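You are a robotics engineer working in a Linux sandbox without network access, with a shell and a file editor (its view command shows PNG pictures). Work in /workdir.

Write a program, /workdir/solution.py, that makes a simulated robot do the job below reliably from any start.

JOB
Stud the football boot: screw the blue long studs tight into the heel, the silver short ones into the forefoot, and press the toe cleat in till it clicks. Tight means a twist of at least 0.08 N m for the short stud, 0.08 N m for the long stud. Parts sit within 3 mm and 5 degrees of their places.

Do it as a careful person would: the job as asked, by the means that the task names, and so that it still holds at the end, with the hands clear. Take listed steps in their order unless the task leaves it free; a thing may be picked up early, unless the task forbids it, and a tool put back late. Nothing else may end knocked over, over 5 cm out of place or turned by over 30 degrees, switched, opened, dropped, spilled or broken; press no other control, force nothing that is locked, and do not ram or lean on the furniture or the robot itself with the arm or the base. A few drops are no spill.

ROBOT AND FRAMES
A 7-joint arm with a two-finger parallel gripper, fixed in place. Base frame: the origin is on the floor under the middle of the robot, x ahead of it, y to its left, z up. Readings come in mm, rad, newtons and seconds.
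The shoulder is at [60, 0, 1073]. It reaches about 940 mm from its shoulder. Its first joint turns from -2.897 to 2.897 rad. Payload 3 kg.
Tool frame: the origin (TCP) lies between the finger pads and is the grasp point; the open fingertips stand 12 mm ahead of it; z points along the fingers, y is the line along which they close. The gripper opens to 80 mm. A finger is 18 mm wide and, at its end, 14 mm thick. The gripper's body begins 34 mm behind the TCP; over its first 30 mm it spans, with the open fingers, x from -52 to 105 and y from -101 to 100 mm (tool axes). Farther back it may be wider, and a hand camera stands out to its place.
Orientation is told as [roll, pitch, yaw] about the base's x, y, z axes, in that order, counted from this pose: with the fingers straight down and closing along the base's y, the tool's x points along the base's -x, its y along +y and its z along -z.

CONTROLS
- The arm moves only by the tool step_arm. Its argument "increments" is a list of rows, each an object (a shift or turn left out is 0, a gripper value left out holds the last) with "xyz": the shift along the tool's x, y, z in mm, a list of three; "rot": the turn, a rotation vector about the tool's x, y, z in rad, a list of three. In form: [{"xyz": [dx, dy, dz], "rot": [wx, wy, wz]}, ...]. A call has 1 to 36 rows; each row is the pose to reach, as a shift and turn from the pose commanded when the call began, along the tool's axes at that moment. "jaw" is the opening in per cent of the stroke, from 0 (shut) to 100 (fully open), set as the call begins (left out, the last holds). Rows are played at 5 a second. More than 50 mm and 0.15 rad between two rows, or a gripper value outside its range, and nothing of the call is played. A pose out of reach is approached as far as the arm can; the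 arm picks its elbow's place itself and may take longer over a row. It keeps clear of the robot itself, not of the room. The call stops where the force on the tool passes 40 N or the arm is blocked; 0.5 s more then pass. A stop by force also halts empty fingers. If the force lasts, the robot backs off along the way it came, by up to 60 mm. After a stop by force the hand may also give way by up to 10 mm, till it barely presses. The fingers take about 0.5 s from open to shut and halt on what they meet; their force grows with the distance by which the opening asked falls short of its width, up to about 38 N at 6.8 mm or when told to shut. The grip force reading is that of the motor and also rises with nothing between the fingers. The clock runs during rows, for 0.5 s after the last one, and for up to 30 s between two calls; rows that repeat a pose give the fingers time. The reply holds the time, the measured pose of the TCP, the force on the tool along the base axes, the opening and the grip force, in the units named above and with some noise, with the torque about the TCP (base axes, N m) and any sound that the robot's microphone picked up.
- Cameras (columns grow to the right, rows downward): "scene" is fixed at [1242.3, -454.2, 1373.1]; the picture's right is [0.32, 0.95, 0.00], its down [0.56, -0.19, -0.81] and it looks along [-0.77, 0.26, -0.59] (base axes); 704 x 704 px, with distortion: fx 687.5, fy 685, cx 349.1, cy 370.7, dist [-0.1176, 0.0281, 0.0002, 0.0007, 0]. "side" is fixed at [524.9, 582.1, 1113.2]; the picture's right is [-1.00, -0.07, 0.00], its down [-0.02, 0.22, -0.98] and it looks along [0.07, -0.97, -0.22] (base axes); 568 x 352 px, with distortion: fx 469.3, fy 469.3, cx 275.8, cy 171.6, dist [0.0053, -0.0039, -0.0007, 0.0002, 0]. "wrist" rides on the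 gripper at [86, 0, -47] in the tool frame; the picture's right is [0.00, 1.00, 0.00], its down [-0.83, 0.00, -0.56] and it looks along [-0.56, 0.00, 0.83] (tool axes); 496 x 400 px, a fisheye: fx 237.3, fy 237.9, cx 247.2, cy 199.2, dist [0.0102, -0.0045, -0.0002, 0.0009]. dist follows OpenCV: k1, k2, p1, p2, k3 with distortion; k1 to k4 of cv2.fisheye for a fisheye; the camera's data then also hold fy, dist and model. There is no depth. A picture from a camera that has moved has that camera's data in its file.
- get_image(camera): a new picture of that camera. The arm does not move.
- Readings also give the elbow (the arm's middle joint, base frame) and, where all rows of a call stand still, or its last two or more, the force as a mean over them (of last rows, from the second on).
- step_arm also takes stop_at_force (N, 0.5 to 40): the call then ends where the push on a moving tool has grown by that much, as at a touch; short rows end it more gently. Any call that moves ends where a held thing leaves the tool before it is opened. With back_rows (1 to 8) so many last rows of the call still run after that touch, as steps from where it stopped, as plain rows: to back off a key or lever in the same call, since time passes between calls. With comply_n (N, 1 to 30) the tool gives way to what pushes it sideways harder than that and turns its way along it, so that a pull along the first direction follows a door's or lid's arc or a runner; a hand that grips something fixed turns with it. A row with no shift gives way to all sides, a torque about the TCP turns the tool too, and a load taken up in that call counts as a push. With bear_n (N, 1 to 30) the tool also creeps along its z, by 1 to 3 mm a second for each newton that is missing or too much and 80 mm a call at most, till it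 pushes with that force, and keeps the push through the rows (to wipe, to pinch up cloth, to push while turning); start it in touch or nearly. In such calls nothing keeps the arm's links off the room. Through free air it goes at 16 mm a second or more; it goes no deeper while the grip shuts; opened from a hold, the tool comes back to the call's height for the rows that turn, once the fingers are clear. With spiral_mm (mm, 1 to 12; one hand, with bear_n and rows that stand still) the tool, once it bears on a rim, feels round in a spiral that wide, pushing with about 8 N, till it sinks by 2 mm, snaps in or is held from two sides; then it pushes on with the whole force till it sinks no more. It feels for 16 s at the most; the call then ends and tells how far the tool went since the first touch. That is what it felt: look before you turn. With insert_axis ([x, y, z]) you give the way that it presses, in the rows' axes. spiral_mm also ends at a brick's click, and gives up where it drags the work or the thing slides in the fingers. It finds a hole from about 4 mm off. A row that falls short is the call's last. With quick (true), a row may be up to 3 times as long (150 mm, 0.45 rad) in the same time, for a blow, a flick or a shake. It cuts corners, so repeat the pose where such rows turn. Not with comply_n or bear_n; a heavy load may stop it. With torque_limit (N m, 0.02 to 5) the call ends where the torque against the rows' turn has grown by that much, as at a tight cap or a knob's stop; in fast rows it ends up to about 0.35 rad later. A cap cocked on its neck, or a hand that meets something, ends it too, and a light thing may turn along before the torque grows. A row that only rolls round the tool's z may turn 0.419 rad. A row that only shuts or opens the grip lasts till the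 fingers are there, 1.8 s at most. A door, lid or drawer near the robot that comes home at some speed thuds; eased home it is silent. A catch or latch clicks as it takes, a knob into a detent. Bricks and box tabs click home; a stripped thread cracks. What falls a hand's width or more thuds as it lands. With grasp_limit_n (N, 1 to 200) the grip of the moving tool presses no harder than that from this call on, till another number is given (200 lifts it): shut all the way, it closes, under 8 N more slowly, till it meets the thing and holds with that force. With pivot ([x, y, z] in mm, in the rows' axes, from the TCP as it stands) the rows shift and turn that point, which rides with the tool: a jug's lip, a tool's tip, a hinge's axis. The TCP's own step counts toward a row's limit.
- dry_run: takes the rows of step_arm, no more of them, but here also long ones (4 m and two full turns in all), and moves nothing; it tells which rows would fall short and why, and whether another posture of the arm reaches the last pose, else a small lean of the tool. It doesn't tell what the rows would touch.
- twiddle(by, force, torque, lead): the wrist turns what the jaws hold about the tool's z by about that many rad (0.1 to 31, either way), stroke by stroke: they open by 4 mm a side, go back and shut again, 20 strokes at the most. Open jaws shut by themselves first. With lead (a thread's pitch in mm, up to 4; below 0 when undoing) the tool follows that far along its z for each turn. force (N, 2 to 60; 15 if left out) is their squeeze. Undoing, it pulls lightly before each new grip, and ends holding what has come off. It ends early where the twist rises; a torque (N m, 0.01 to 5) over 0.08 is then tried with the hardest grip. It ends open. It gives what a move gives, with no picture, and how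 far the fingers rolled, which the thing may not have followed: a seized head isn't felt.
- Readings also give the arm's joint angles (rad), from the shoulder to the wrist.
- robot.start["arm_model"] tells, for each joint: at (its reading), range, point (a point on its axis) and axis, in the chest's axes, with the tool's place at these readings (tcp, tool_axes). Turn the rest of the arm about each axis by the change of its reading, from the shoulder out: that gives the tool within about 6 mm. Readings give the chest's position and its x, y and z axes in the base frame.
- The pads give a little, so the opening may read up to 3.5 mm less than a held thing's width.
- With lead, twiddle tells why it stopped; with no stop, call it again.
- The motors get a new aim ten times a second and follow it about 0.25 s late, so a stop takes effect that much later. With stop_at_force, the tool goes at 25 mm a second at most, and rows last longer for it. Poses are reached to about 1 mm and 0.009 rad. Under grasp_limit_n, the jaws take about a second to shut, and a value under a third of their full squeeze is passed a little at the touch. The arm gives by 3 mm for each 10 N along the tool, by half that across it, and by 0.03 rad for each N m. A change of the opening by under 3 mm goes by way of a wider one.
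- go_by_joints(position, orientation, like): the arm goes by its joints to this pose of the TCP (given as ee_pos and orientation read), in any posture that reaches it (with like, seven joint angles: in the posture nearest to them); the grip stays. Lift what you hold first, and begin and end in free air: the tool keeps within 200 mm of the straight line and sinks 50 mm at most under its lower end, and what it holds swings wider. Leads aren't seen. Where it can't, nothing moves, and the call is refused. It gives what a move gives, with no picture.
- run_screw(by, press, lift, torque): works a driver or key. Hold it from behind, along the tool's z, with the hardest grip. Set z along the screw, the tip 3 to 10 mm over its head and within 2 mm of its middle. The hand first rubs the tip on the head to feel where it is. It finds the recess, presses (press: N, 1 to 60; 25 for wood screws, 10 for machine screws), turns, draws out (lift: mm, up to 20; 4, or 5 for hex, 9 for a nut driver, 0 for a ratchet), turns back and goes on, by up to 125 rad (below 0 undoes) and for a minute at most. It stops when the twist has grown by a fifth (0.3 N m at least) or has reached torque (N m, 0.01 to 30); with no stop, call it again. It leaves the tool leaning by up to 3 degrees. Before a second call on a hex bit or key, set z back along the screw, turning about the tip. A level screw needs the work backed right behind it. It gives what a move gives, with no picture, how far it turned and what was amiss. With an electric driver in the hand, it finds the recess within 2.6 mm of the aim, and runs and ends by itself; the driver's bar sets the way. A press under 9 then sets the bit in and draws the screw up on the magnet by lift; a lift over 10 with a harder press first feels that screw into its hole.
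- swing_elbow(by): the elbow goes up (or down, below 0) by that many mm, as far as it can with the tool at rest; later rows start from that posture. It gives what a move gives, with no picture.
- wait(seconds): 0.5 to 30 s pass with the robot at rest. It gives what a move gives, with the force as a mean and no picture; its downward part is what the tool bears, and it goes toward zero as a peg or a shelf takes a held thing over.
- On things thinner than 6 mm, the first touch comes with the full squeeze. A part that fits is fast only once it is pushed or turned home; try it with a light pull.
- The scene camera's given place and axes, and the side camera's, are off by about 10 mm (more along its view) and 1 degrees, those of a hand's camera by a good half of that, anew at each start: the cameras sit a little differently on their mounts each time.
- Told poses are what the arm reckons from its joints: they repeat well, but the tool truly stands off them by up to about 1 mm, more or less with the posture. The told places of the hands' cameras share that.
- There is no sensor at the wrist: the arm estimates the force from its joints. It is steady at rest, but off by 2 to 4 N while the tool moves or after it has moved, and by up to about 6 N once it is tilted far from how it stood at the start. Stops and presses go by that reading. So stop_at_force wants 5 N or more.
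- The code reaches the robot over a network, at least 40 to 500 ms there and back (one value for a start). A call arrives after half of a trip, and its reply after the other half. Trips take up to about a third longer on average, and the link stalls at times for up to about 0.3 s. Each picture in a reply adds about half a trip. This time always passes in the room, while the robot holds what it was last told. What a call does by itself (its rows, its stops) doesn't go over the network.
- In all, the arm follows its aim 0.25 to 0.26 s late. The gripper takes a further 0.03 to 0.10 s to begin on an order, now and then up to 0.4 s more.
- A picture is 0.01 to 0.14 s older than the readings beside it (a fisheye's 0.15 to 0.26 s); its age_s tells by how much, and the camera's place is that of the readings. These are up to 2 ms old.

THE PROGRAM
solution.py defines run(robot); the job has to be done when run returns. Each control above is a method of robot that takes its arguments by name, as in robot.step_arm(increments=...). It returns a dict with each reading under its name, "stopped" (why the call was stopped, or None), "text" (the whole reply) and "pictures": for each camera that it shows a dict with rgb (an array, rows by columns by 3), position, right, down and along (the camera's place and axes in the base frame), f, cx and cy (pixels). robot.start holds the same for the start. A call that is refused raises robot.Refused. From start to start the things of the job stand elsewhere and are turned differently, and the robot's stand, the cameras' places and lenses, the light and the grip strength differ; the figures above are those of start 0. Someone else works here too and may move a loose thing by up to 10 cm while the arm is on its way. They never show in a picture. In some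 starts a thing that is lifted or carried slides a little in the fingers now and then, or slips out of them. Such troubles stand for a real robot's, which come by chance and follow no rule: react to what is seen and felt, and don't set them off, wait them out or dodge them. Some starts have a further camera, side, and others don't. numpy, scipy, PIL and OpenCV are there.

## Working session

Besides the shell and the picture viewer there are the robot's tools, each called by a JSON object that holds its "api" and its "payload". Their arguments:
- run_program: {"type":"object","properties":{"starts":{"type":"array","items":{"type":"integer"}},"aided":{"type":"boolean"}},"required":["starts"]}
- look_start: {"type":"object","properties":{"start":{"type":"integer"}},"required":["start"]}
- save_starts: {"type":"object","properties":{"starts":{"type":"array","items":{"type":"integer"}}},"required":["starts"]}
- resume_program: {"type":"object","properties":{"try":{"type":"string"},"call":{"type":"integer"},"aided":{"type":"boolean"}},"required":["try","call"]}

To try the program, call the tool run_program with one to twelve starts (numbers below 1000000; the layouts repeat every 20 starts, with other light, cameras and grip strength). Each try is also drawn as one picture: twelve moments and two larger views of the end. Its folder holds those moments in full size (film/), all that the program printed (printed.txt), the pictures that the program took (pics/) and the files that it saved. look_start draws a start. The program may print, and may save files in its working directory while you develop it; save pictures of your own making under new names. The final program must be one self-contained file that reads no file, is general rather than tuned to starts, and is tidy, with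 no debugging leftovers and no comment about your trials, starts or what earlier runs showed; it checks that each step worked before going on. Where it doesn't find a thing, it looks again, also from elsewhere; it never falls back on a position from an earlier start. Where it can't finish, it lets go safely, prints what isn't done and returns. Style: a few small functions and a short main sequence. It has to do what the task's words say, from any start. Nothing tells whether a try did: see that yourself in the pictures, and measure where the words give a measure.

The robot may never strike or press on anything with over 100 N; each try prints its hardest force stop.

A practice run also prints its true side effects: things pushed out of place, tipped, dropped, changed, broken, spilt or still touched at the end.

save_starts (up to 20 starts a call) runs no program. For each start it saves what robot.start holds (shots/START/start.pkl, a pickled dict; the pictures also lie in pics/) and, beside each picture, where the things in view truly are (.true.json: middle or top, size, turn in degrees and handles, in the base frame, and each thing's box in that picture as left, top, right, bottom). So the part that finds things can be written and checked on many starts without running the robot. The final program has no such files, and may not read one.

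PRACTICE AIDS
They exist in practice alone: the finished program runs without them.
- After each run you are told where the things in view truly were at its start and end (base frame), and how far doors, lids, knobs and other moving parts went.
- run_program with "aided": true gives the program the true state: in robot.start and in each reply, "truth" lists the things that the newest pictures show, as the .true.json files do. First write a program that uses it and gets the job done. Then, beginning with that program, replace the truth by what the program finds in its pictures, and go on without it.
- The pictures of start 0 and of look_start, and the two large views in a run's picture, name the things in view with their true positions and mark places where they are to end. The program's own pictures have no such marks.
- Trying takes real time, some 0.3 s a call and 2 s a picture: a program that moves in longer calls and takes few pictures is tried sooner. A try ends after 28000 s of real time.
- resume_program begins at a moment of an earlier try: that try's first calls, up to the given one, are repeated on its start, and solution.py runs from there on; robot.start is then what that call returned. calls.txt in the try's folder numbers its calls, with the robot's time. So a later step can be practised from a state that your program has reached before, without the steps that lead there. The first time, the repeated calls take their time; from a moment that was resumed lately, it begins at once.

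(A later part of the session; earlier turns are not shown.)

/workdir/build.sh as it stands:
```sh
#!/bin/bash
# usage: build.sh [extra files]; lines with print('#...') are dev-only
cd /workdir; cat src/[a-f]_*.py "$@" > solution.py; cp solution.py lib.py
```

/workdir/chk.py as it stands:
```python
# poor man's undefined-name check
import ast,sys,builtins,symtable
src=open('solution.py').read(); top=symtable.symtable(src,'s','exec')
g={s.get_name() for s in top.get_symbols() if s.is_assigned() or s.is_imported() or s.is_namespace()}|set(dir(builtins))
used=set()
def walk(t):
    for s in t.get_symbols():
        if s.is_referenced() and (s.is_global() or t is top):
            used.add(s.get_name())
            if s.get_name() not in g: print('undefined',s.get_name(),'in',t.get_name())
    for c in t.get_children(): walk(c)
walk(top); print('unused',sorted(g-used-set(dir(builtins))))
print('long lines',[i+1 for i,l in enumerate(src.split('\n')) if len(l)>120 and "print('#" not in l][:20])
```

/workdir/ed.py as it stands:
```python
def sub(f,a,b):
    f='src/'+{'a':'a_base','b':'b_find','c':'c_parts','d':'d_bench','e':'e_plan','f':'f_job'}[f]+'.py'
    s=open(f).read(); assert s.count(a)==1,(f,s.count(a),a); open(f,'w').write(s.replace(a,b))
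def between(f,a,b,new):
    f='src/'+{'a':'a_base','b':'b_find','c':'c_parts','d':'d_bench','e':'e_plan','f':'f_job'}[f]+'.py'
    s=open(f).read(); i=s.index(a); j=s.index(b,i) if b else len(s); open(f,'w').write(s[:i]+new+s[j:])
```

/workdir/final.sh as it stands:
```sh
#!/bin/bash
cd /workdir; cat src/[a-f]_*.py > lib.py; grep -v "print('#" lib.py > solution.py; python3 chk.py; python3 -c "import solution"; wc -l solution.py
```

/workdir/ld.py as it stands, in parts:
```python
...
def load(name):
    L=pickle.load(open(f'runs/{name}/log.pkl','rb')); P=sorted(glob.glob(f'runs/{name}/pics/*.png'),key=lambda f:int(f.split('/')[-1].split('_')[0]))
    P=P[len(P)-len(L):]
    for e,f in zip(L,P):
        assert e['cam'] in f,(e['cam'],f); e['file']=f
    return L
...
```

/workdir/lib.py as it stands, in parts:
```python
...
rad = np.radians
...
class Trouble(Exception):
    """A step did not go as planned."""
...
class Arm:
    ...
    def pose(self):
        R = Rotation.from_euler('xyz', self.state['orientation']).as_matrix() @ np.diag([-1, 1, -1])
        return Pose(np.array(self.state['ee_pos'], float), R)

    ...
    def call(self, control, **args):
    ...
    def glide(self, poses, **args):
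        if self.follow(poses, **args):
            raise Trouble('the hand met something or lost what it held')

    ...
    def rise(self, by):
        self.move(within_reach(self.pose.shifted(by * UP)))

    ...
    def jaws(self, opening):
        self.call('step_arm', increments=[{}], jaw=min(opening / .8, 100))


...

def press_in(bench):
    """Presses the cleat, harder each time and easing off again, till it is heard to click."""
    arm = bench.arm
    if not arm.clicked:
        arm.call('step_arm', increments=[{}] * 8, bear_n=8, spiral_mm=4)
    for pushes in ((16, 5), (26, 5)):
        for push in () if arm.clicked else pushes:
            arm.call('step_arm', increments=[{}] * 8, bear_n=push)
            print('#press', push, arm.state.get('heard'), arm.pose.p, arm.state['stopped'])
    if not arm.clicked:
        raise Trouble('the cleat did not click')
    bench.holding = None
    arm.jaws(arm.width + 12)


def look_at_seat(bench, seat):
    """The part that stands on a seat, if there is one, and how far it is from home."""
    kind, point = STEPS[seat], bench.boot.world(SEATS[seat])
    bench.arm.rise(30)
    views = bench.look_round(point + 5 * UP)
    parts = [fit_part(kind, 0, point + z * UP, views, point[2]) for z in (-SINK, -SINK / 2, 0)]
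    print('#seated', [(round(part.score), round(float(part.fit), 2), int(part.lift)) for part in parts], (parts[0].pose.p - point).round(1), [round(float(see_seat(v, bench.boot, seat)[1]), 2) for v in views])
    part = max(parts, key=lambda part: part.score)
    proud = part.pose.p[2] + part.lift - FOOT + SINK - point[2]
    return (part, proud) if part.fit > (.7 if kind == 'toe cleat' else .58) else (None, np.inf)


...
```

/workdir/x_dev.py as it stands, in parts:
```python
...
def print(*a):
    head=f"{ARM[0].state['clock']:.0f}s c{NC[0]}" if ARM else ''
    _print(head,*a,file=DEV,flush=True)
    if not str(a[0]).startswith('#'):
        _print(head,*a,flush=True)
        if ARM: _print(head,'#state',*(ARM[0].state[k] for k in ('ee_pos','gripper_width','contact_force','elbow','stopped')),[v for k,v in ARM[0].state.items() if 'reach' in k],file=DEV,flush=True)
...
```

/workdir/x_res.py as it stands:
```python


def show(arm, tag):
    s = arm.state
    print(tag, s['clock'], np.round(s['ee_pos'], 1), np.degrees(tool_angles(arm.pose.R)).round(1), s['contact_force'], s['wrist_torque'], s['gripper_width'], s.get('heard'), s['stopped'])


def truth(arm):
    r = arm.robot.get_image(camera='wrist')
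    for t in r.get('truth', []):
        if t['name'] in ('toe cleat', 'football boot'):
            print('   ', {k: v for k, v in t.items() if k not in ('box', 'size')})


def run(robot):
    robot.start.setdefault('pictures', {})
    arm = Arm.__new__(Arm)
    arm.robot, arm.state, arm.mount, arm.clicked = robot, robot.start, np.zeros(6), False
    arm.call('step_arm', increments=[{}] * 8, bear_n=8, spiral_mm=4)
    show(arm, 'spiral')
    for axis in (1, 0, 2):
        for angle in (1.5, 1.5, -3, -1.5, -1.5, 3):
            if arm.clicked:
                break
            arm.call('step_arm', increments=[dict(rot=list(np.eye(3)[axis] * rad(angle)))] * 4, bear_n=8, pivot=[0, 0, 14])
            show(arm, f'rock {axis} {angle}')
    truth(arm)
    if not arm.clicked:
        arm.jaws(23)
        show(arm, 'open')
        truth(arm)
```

{"api": "resume_program", "payload": {"try": "040_start220", "call": 468, "aided": true}}

```text
start 220: the program ran to its end; ended at 1878 s after 5 calls; force stops 0; side effects: football boot is still touched; toe cleat is still touched; picture: runs/043_start220/film.png
truly, at the start (base frame, mm): football boot middle [746.0, -48.0, 792.0], turned -103.0 degrees; short stud middle [734.0, -434.0, 729.0], turned 177.0 degrees; short stud middle [611.0, -408.0, 729.0], turned 46.0 degrees; short stud middle [648.0, -450.0, 740.0], turned -90.0 degrees; short stud middle [637.0, -546.0, 729.0], turned 73.0 degrees; long stud middle [731.0, -341.0, 732.0], turned -158.0 degrees; long stud middle [744.0, -472.0, 728.0], turned -110.0 degrees; toe cleat middle [649.0, -356.0, 746.0], turned 14.0 degrees
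truly, at the end (base frame, mm): football boot middle [745.0, -48.0, 792.0], turned -104.0 degrees; short stud middle [773.0, -73.0, 869.0], turned 24.0 degrees; short stud middle [765.0, -127.0, 869.0], turned 18.0 degrees; short stud middle [697.0, -110.0, 869.0], turned 20.0 degrees; short stud middle [707.0, -57.0, 869.0], turned 146.0 degrees; long stud middle [792.0, 33.0, 871.0], turned -27.0 degrees; long stud middle [740.0, 46.0, 871.0], turned -88.0 degrees; toe cleat middle [725.0, -156.0, 869.0], turned -103.0 degrees; bamboo lacing stick middle [920.0, 25.0, 722.0], turned 65.0 degrees; stud block middle [670.0, -430.0, 731.0], turned -90.0 degrees; cream polishing rag middle [1072.0, -233.0, 726.0], its own corners [[993.0, -207.0, 723.0], [995.0, -208.0, 729.0], [1144.0, -196.0, 729.0], [1142.0, -194.0, 723.0]], 55% lying open; black canvas shoe middle [1107.0, -131.0, 764.0], turned 169.0 degrees
spiral 1873.5 [ 723.6 -156.9  877.4] [-13.3   0.    0.1] [-2.7, 4.2, 4.0] [-0.37, -0.22, -0.04] 11.1 None stopped in row 5: it sank and bears again, or is held from two sides; the commanded pose is now the measured one
rock 1 1.5 1874.9 [ 723.6 -156.9  877.5] [-13.3   1.4  -0.1] [-2.7, 3.6, 8.3] [-0.15, -0.03, 0.06] 11.1 None None
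rock 1 1.5 1876.4 [ 723.6 -157.   877.7] [-13.3   3.1  -0.1] [-1.3, 3.1, 8.1] [-0.13, 0.14, -0.07] 11.1 None None
rock 1 -3 1877.8 [ 724.  -157.1  877.4] [-13.2   0.3   0.1] [-5.5, 3.1, 8.6] [-0.39, -0.25, 0.16] 11.1 snap None
    {'name': 'football boot', 'centre': [745.0, -48.0, 792.0], 'yaw': -104.0, 'tilt': 0, 'foot_top_z': [720.0, 865.0]}
    {'name': 'toe cleat', 'centre': [725.0, -156.0, 869.0], 'yaw': -103.0, 'tilt': 1, 'foot_top_z': [859.0, 879.0]}
```

```bash
cd /workdir; python3 - <<'E'
from ed import *
between('f','def press_in(bench):','def look_at_seat','''def press_in(bench):
    """Presses the cleat till it is heard to click: gently, then rocking it from end to end, then harder."""
    arm = bench.arm
    if not arm.clicked:
        arm.call('step_arm', increments=[{}] * 8, bear_n=8, spiral_mm=4)
    for push, rock in product((9, 18), (-3, 3, 3, -3)):
        if not arm.clicked:
            rows = [dict(rot=[0, rad(rock) * min(row / 3, 1), 0]) for row in range(1, 7)]
            arm.call('step_arm', increments=rows, bear_n=push, pivot=[0, 0, 14])
            print('#press', push, rock, arm.state.get('heard'), arm.pose.p, arm.state['contact_force'], arm.state['stopped'])
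    if arm.state['contact_force'][2] > 12:
        arm.call('step_arm', increments=[{}] * 8, bear_n=5)
    if not arm.clicked:
        raise Trouble('the cleat did not click')
    bench.holding = None
    arm.jaws(arm.width + 12)


''')
s=open('x_res.py').read()
s=s[:s.index("    arm.call('step_arm', increments=[{}] * 8, bear_n=8")]+'''    class B: pass
    b = B(); b.arm = arm
    press_in(b)
    show(arm, 'open')
    truth(arm)
    arm.rise(30)
    show(arm, 'up')
    truth(arm)
    print(arm.clicked)
'''
open('x_res.py','w').write(s)
E
./build.sh x_res.py
```

```text
(no output)
```

{"api": "resume_program", "payload": {"try": "040_start220", "call": 468, "aided": true}}

```text
start 220: the program ran to its end; ended at 1878 s after 6 calls; force stops 0; side effects: none; picture: runs/044_start220/film.png
truly, at the start (base frame, mm): football boot middle [746.0, -48.0, 792.0], turned -103.0 degrees; short stud middle [734.0, -434.0, 729.0], turned 177.0 degrees; short stud middle [611.0, -408.0, 729.0], turned 46.0 degrees; short stud middle [648.0, -450.0, 740.0], turned -90.0 degrees; short stud middle [637.0, -546.0, 729.0], turned 73.0 degrees; long stud middle [731.0, -341.0, 732.0], turned -158.0 degrees; long stud middle [744.0, -472.0, 728.0], turned -110.0 degrees; toe cleat middle [649.0, -356.0, 746.0], turned 14.0 degrees
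truly, at the end (base frame, mm): football boot middle [745.0, -48.0, 792.0], turned -104.0 degrees; short stud middle [773.0, -73.0, 869.0], turned 24.0 degrees; short stud middle [765.0, -127.0, 869.0], turned 18.0 degrees; short stud middle [697.0, -110.0, 869.0], turned 20.0 degrees; short stud middle [707.0, -57.0, 869.0], turned 146.0 degrees; long stud middle [792.0, 33.0, 871.0], turned -27.0 degrees; long stud middle [740.0, 46.0, 871.0], turned -88.0 degrees; toe cleat middle [725.0, -156.0, 869.0], turned -103.0 degrees; bamboo lacing stick middle [920.0, 25.0, 722.0], turned 65.0 degrees; stud block middle [670.0, -430.0, 731.0], turned -90.0 degrees; cream polishing rag middle [1072.0, -233.0, 726.0], its own corners [[993.0, -207.0, 723.0], [995.0, -208.0, 729.0], [1144.0, -196.0, 729.0], [1142.0, -194.0, 723.0]], 55% lying open; black canvas shoe middle [1107.0, -131.0, 764.0], turned 169.0 degrees
#press 9 -3 snap [ 725.1 -157.3  877.9] [-5.5, 4.3, 7.1] None
open 1876.8 [ 725.1 -157.3  877.9] [-13.2  -2.6   0.2] [-1.3, 4.3, 0.9] [-0.61, -0.23, 0.2] 22.9 None None
    {'name': 'football boot', 'centre': [745.0, -48.0, 792.0], 'yaw': -104.0, 'tilt': 0, 'foot_top_z': [720.0, 865.0]}
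    {'name': 'toe cleat', 'centre': [725.0, -156.0, 869.0], 'yaw': -103.0, 'tilt': 0, 'foot_top_z': [859.0, 879.0]}
up 1878.1 [ 724.5 -157.6  903.9] [-13.2  -3.    0.1] [-1.6, 4.9, 1.4] [-0.51, -0.26, -0.04] 22.9 None None
    {'name': 'football boot', 'centre': [745.0, -48.0, 792.0], 'yaw': -104.0, 'tilt': 0, 'foot_top_z': [720.0, 865.0]}
    {'name': 'toe cleat', 'centre': [725.0, -156.0, 869.0], 'yaw': -103.0, 'tilt': 0, 'foot_top_z': [859.0, 879.0]}
True
```

```bash
cd /workdir; grep -H "#press" runs/0[23]*/dev.txt runs/0[23]*/printed.txt 2>/dev/null | cut -c1-150 | head -50; cat x_dev.py | head -60
```

```text
runs/028_start101/dev.txt:2198s c549 #press 8 snap [-2.1 -0.   4.9] stopped in row 8: it sank and bears again, or is held from two sides; the commande
runs/028_start89/dev.txt:2901s c686 #press 8 None [ 0.6 -0.5  5.6] stopped in row 8: it sank and bears again, or is held from two sides; the commanded
runs/028_start89/dev.txt:2904s c687 #press 16 None [ 0.6 -0.5  5.6] None
runs/028_start89/dev.txt:2908s c689 #press 26 None [ 0.6 -0.5  5.6] None
runs/028_start89/dev.txt:3225s c813 #press 8 None [0.1 0.  6. ] stopped in row 8: it sank and bears again, or is held from two sides; the commanded po
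runs/028_start89/dev.txt:3228s c814 #press 16 None [0.1 0.  6.1] None
runs/028_start89/dev.txt:3231s c816 #press 26 None [0.1 0.  6.1] None
runs/028_start89/dev.txt:3478s c923 #press 8 None [ 0.3 -0.2  0.8] stopped in row 8: it sank and bears again, or is held from two sides; the commanded
runs/028_start89/dev.txt:3481s c924 #press 16 None [ 0.3 -0.2  0.8] None
runs/028_start89/dev.txt:3484s c926 #press 26 None [ 0.3 -0.2  0.8] None
runs/028_start89/dev.txt:3551s c954 #press 8 None [-0.4 -0.2 -0.5] stopped in row 8: it sank and bears again, or is held from two sides; the commanded
runs/028_start89/dev.txt:3554s c955 #press 16 None [-0.4 -0.2 -0.5] None
runs/028_start89/dev.txt:3558s c957 #press 26 None [-0.3 -0.2 -0.4] None
runs/028_start89/dev.txt:3625s c985 #press 8 None [ 0.1 -0.2 -0.4] stopped in row 8: it sank and bears again, or is held from two sides; the commanded
runs/028_start89/dev.txt:3627s c986 #press 16 None [ 0.1 -0.2 -0.4] None
runs/028_start89/dev.txt:3631s c988 #press 26 None [ 0.1 -0.2 -0.4] None
runs/028_start89/dev.txt:3698s c1017 #press 8 None [-0.1 -0.1 -0.1] stopped in row 8: it sank and bears again, or is held from two sides; the commande
runs/028_start89/dev.txt:3700s c1018 #press 16 None [-0.1 -0.1 -0.1] None
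runs/028_start89/dev.txt:3704s c1020 #press 26 None [-0.1 -0.1 -0.1] None
runs/028_start89/dev.txt:3770s c1048 #press 8 None [-0.3 -0.2  0. ] stopped in row 8: it sank and bears again, or is held from two sides; the commande
runs/028_start89/dev.txt:3772s c1049 #press 16 None [-0.3 -0.2  0.1] None
runs/028_start89/dev.txt:3776s c1051 #press 26 None [-0.4 -0.1  0.1] None
runs/028_start89/dev.txt:3842s c1079 #press 8 None [ 0.5 -0.  -0.5] stopped in row 8: it sank and bears again, or is held from two sides; the commande
runs/028_start89/dev.txt:3844s c1080 #press 16 None [ 0.5 -0.  -0.5] None
runs/028_start89/dev.txt:3848s c1082 #press 26 None [ 0.5 -0.  -0.4] None
runs/028_start89/dev.txt:3918s c1110 #press 8 None [-0.9 -0.2  0.3] stopped in row 8: it sank and bears again, or is held from two sides; the commande
runs/028_start89/dev.txt:3920s c1111 #press 16 None [-0.9 -0.2  0.3] None
runs/028_start89/dev.txt:3924s c1113 #press 26 None [-0.9 -0.2  0.4] None
runs/028_start89/dev.txt:3993s c1141 #press 8 None [ 0.  -0.1  0.6] stopped in row 8: it sank and bears again, or is held from two sides; the commande
runs/028_start89/dev.txt:3996s c1142 #press 16 None [ 0.  -0.1  0.6] None
runs/028_start89/dev.txt:3999s c1144 #press 26 None [ 0.  -0.1  0.7] None
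runs/028_start89/dev.txt:4067s c1173 #press 8 None [-0.6 -0.3 -0.2] stopped in row 8: it sank and bears again, or is held from two sides; the commande
runs/028_start89/dev.txt:4070s c1174 #press 16 None [-0.6 -0.3 -0.1] None
runs/028_start89/dev.txt:4073s c1176 #press 26 None [-0.7 -0.3  0. ] None
runs/028_start89/dev.txt:4140s c1204 #press 8 None [ 0.6 -0.1  0.2] stopped in row 8: it sank and bears again, or is held from two sides; the commande
runs/028_start89/dev.txt:4143s c1205 #press 16 None [0.6 0.  0.2] None
runs/028_start89/dev.txt:4146s c1207 #press 26 None [ 0.5 -0.   0.3] None
runs/028_start89/dev.txt:4215s c1235 #press 8 None [ 0.  -0.1 -0.4] stopped in row 8: it sank and bears again, or is held from two sides; the commande
runs/028_start89/dev.txt:4217s c1236 #press 16 None [ 0.  -0.1 -0.3] None
runs/028_start89/dev.txt:4221s c1238 #press 26 None [-0.  -0.1 -0.3] None
runs/028_start93/dev.txt:2309s c567 #press 8 None [ 0.8 -1.9  2.1] stopped in row 8: it sank and bears again, or is held from two sides; the commanded
runs/028_start93/dev.txt:2311s c568 #press 16 None [ 0.7 -1.9  2.5] None
runs/028_start93/dev.txt:2314s c570 #press 26 None [ 1.  -2.   2.7] None
runs/028_start93/dev.txt:2850s c831 #press 8 None [ 1.  -1.   5.9] stopped in row 8: it sank and bears again, or is held from two sides; the commanded
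runs/028_start93/dev.txt:2853s c832 #press 16 None [ 1.  -1.   5.9] None
runs/028_start93/dev.txt:2856s c834 #press 26 None [ 1.  -1.1  5.9] None
runs/028_start93/dev.txt:2915s c863 #press 8 snap [ 0.2 -1.1 -0.3] stopped in row 5: it sank and bears again, or is held from two sides; the commanded
runs/028_start94/dev.txt:2585s c454 #press 8 None [-1.   0.9  6.2] stopped in row 8: it sank and bears again, or is held from two sides; the commanded
runs/028_start94/dev.txt:2587s c455 #press 16 None [-1.   0.9  6.2] None
runs/028_start94/dev.txt:2590s c457 #press 26 None [-1.   0.9  6.2] None


# ---- dev logging
import pickle,time,sys,resource,traceback
TRACE=[]
LOG=[]; _print=print; ARM=[]; DEV=open('dev.txt','w'); NC=[0]; EXTRA={}
def print(*a):
    head=f"{ARM[0].state['clock']:.0f}s c{NC[0]}" if ARM else ''
    _print(head,*a,file=DEV,flush=True)
    if not str(a[0]).startswith('#'):
        _print(head,*a,flush=True)
        if ARM: _print(head,'#state',*(ARM[0].state[k] for k in ('ee_pos','gripper_width','contact_force','elbow','stopped')),[v for k,v in ARM[0].state.items() if 'reach' in k],file=DEV,flush=True)
_call=Arm.call
def call(self,control,**args):
    if not ARM: ARM.append(self)
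    NC[0]+=1
    r=_call(self,control,**args)
    if r.get('heard'): print('#heard',r['heard'])
    if r['stopped'] and (('stop_at_force' not in args or 'left' in r['stopped']) and control!='twiddle' and 'spiral_mm' not in args or '40 N' in r['stopped']): print('#stopped',r['stopped'][:80],r['ee_pos'],r['gripper_width'])
    TRACE.append((NC[0],control,{k:v for k,v in args.items()},{k:v for k,v in r.items() if k not in ('pictures','truth','text')},[f.name for f in traceback.extract_stack()[-7:-1]]))
    return r
Arm.call=call
def look(self,camera='wrist'):
    NC[0]+=1
    r=self.robot.get_image(camera=camera); pic=r['pictures'][camera]
    v=View(pic,self.mount) if camera=='wrist' else View(pic)
    f=sys._getframe(1)
    LOG.append(dict(pic={**pic,'rgb':None},cam=camera,pose=tuple(self.pose),mount=self.mount,truth=r.get('truth'),width=self.width,call=NC[0],who=f.f_code.co_name+'/'+f.f_back.f_code.co_name,extra=EXTRA.copy()))
    return v
Arm.look=look
_take=take
def take(bench,part,grip):
    held=_take(bench,part,grip); EXTRA.update(held=tuple(held),kind=part.kind,boot=tuple(bench.boot),block=tuple(bench.block),release=grip.release); bench.arm.look(); return held
_run=run
def run(robot):
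    t=time.time()
    try: _run(robot)
    finally: pickle.dump(LOG,open('log.pkl','wb')); pickle.dump(TRACE,open('trace.pkl','wb')); print('real',round(time.time()-t),'cpu',round(time.process_time()),'MB',resource.getrusage(0).ru_maxrss//1024)
```

```bash
cd /workdir; grep -H "#press" runs/0[23]*/dev.txt | grep -E "#press (16|26) snap" | cut -c1-110; echo ---; grep -H "#press" runs/03[4-9]*/dev.txt | cut -c1-110 | head -30
```

```text
---
runs/034_start120/dev.txt:1769s c444 #press {'bear_n': 8, 'spiral_mm': 4} snap [ 724.6 -157.9  878.9] stopped 
runs/034_start125/dev.txt:2517s c757 #press {'bear_n': 8, 'spiral_mm': 4} snap [275.7 519.  878.5] stopped in 
runs/034_start128/dev.txt:1988s c504 #press {'bear_n': 8, 'spiral_mm': 4} snap [399.  658.4 878.8] stopped in 
runs/034_start129/dev.txt:2274s c696 #press {'bear_n': 8, 'spiral_mm': 4} snap [-40.4 790.  878.4] stopped in 
runs/034_start131/dev.txt:1662s c389 #press {'bear_n': 8, 'spiral_mm': 4} snap [173.5 787.6 878.5] stopped in 
runs/034_start133/dev.txt:2144s c539 #press {'bear_n': 8, 'spiral_mm': 4} snap [565.5 442.2 878.4] stopped in 
runs/034_start134/dev.txt:1567s c362 #press {'bear_n': 8, 'spiral_mm': 4} snap [508.2 425.4 878. ] stopped in 
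runs/034_start135/dev.txt:1714s c430 #press {'bear_n': 8, 'spiral_mm': 4} snap [635.8 437.9 878.2] stopped in 
runs/034_start136/dev.txt:1750s c435 #press {'bear_n': 8, 'spiral_mm': 4} snap [413.9 450.5 878.4] stopped in 
runs/034_start139/dev.txt:1972s c556 #press {'bear_n': 8, 'spiral_mm': 4} snap [ 89.2 797.7 878.4] stopped in 
runs/035_start142/dev.txt:736s c264 #press {'bear_n': 8, 'spiral_mm': 4} snap [ 520.1 -508.5  878.3] stopped i
runs/035_start144/dev.txt:814s c289 #press {'bear_n': 8, 'spiral_mm': 4} None [478.  -95.6 882.8] stopped in r
runs/035_start144/dev.txt:817s c290 #press {'bear_n': 16} None [478.8 -95.9 882. ] None
runs/035_start144/dev.txt:819s c291 #press {'bear_n': 26} None [479.1 -96.  881.9] None
runs/035_start144/dev.txt:890s c321 #press {'bear_n': 8, 'spiral_mm': 4} None [476.1 -93.  883.2] stopped in r
runs/035_start144/dev.txt:892s c322 #press {'bear_n': 16} None [477.1 -93.9 882.6] None
runs/035_start144/dev.txt:895s c323 #press {'bear_n': 26} None [477.4 -94.3 880.6] None
runs/035_start144/dev.txt:962s c353 #press {'bear_n': 8, 'spiral_mm': 4} snap [477.4 -95.6 879.1] stopped in r
runs/037_start165/dev.txt:2131s c550 #press {'bear_n': 8, 'spiral_mm': 4} snap [274.8 518.9 878.7] stopped in 
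runs/037_start166/dev.txt:1705s c354 #press {'bear_n': 8, 'spiral_mm': 4} snap [107.9 802.2 878.2] stopped in 
runs/037_start177/dev.txt:2380s c627 #press {'bear_n': 8, 'spiral_mm': 4} snap [452.3 717.  878.9] stopped in 
runs/037_start178/dev.txt:2060s c545 #press {'bear_n': 8, 'spiral_mm': 4} snap [527.9 508.3 878. ] stopped in 
```

```bash
cd /workdir; python3 - <<'E'
from ed import *
sub('a','''raise Trouble('the hand met something or lost what it held')''','''raise Trouble(f'a move was cut short ({self.state["stopped"]})')''')
E
for s in 221 223 226 229; do echo $s $(ls runs/040_start$s/pics | grep scene.png); done; ls runs/040_start223/pics | grep png | sed 's/_wrist.png//' | tr '\n' ' '
```

```text
221 000_scene.png 006_scene.png 032_scene.png 156_scene.png
223 000_scene.png 006_scene.png 031_scene.png 221_scene.png
226 000_scene.png 005_scene.png 032_scene.png 334_scene.png
229 000_scene.png 006_scene.png 033_scene.png 146_scene.png
000_scene.png 000_side.png 000 006_scene.png 009 012 014 016 019 021 023 026 028 031_scene.png 036 039 041 044 046 049 053 056 082 085 088 112 114 118 132 152 154 158 160 163 165 176 195 197 201 203 207 209 221_scene.png 225 227 229 231 233 235 239 241 251 273 275 277 279 281 283 301 303 306 318 338 340 342 344 347 349 362 379 381 384 387 389 392 411 413 416 428 446 448 451 453 456 458 474 476 479 489 495 498 500 
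```

```bash
cd /workdir; python3 - <<'E'
import cv2, numpy as np, json
p='runs/040_start223/pics/'
ns=(203,207,209,235,239,241)
ims=[cv2.imread(p+f'{n}_wrist.png') for n in ns]
for n in ns: print(n, np.round(json.load(open(p+f'{n}_wrist.json'))['position']))
cv2.imwrite('v/nc.png',np.vstack([np.hstack(ims[:3]),np.hstack(ims[3:])]))
E
```

```text
203 [301. 729. 860.]
207 [246. 623. 835.]
209 [210. 709. 837.]
235 [383. 611. 836.]
239 [347. 497. 836.]
241 [298. 576. 836.]
```

View /workdir/v/nc.png

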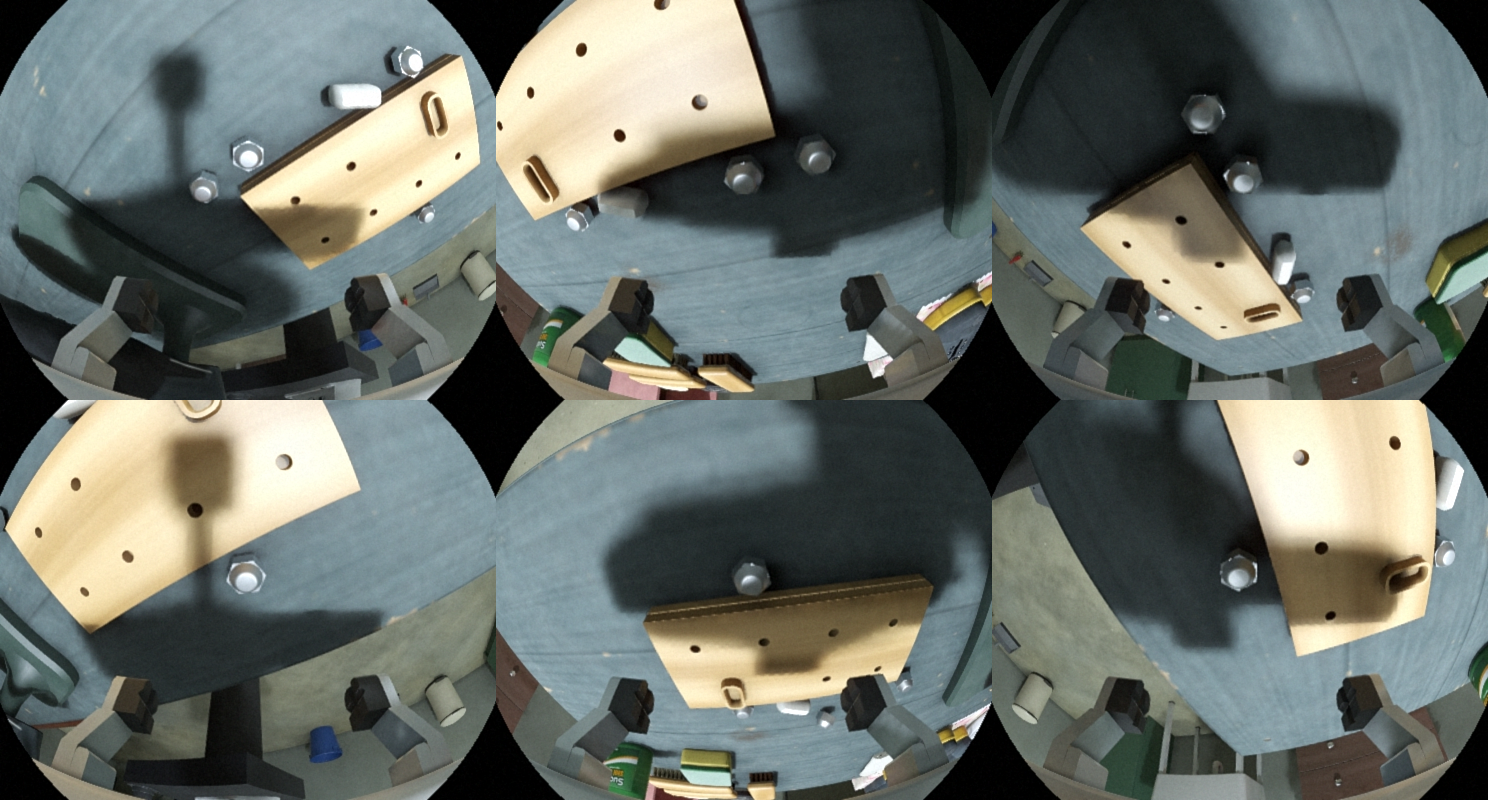

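```bash
cd /workdir; python3 - <<'E'
import cv2, numpy as np, json
p='runs/040_start223/pics/'
ims=[cv2.imread(p+f'{n:03d}_wrist.png')[60:300,110:390] for n in (41,44,227,229)]
ims=[cv2.resize(i,None,fx=2,fy=2,interpolation=cv2.INTER_CUBIC) for i in ims]
cv2.imwrite('v/nc.png',np.vstack([np.hstack(ims[:2]),np.hstack(ims[2:])]))
E
```

```text
(no output)
```

View /workdir/v/nc.png

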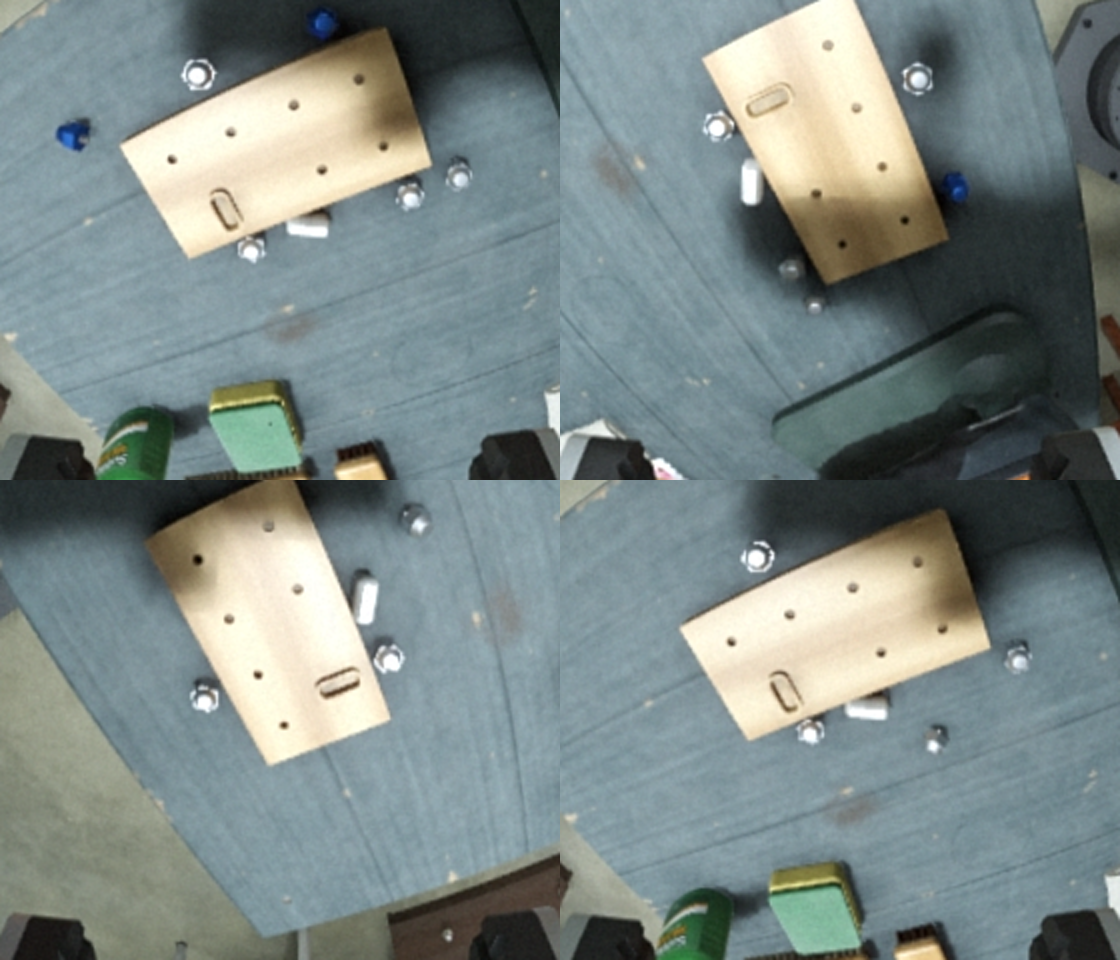

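```bash
cd /workdir; ./final.sh; diff solution_040.py solution.py; cp solution.py solution_045.py; cp -r src src_045
```

```text
unused ['_', 'run']
long lines []
1202 solution.py
259c259
<             raise Trouble('the hand met something or lost what it held')
---
>             raise Trouble(f'a move was cut short ({self.state["stopped"]})')
1091c1091
<     """Presses the cleat, harder each time and easing off again, till it is heard to click."""
---
>     """Presses the cleat till it is heard to click: gently, then rocking it from end to end, then harder."""
1095,1097c1095,1100
<     for pushes in ((16, 5), (26, 5)):
<         for push in () if arm.clicked else pushes:
<             arm.call('step_arm', increments=[{}] * 8, bear_n=push)
---
>     for push, rock in product((9, 18), (-3, 3, 3, -3)):
>         if not arm.clicked:
>             rows = [dict(rot=[0, rad(rock) * min(row / 3, 1), 0]) for row in range(1, 7)]
>             arm.call('step_arm', increments=rows, bear_n=push, pivot=[0, 0, 14])
>     if arm.state['contact_force'][2] > 12:
>         arm.call('step_arm', increments=[{}] * 8, bear_n=5)
```

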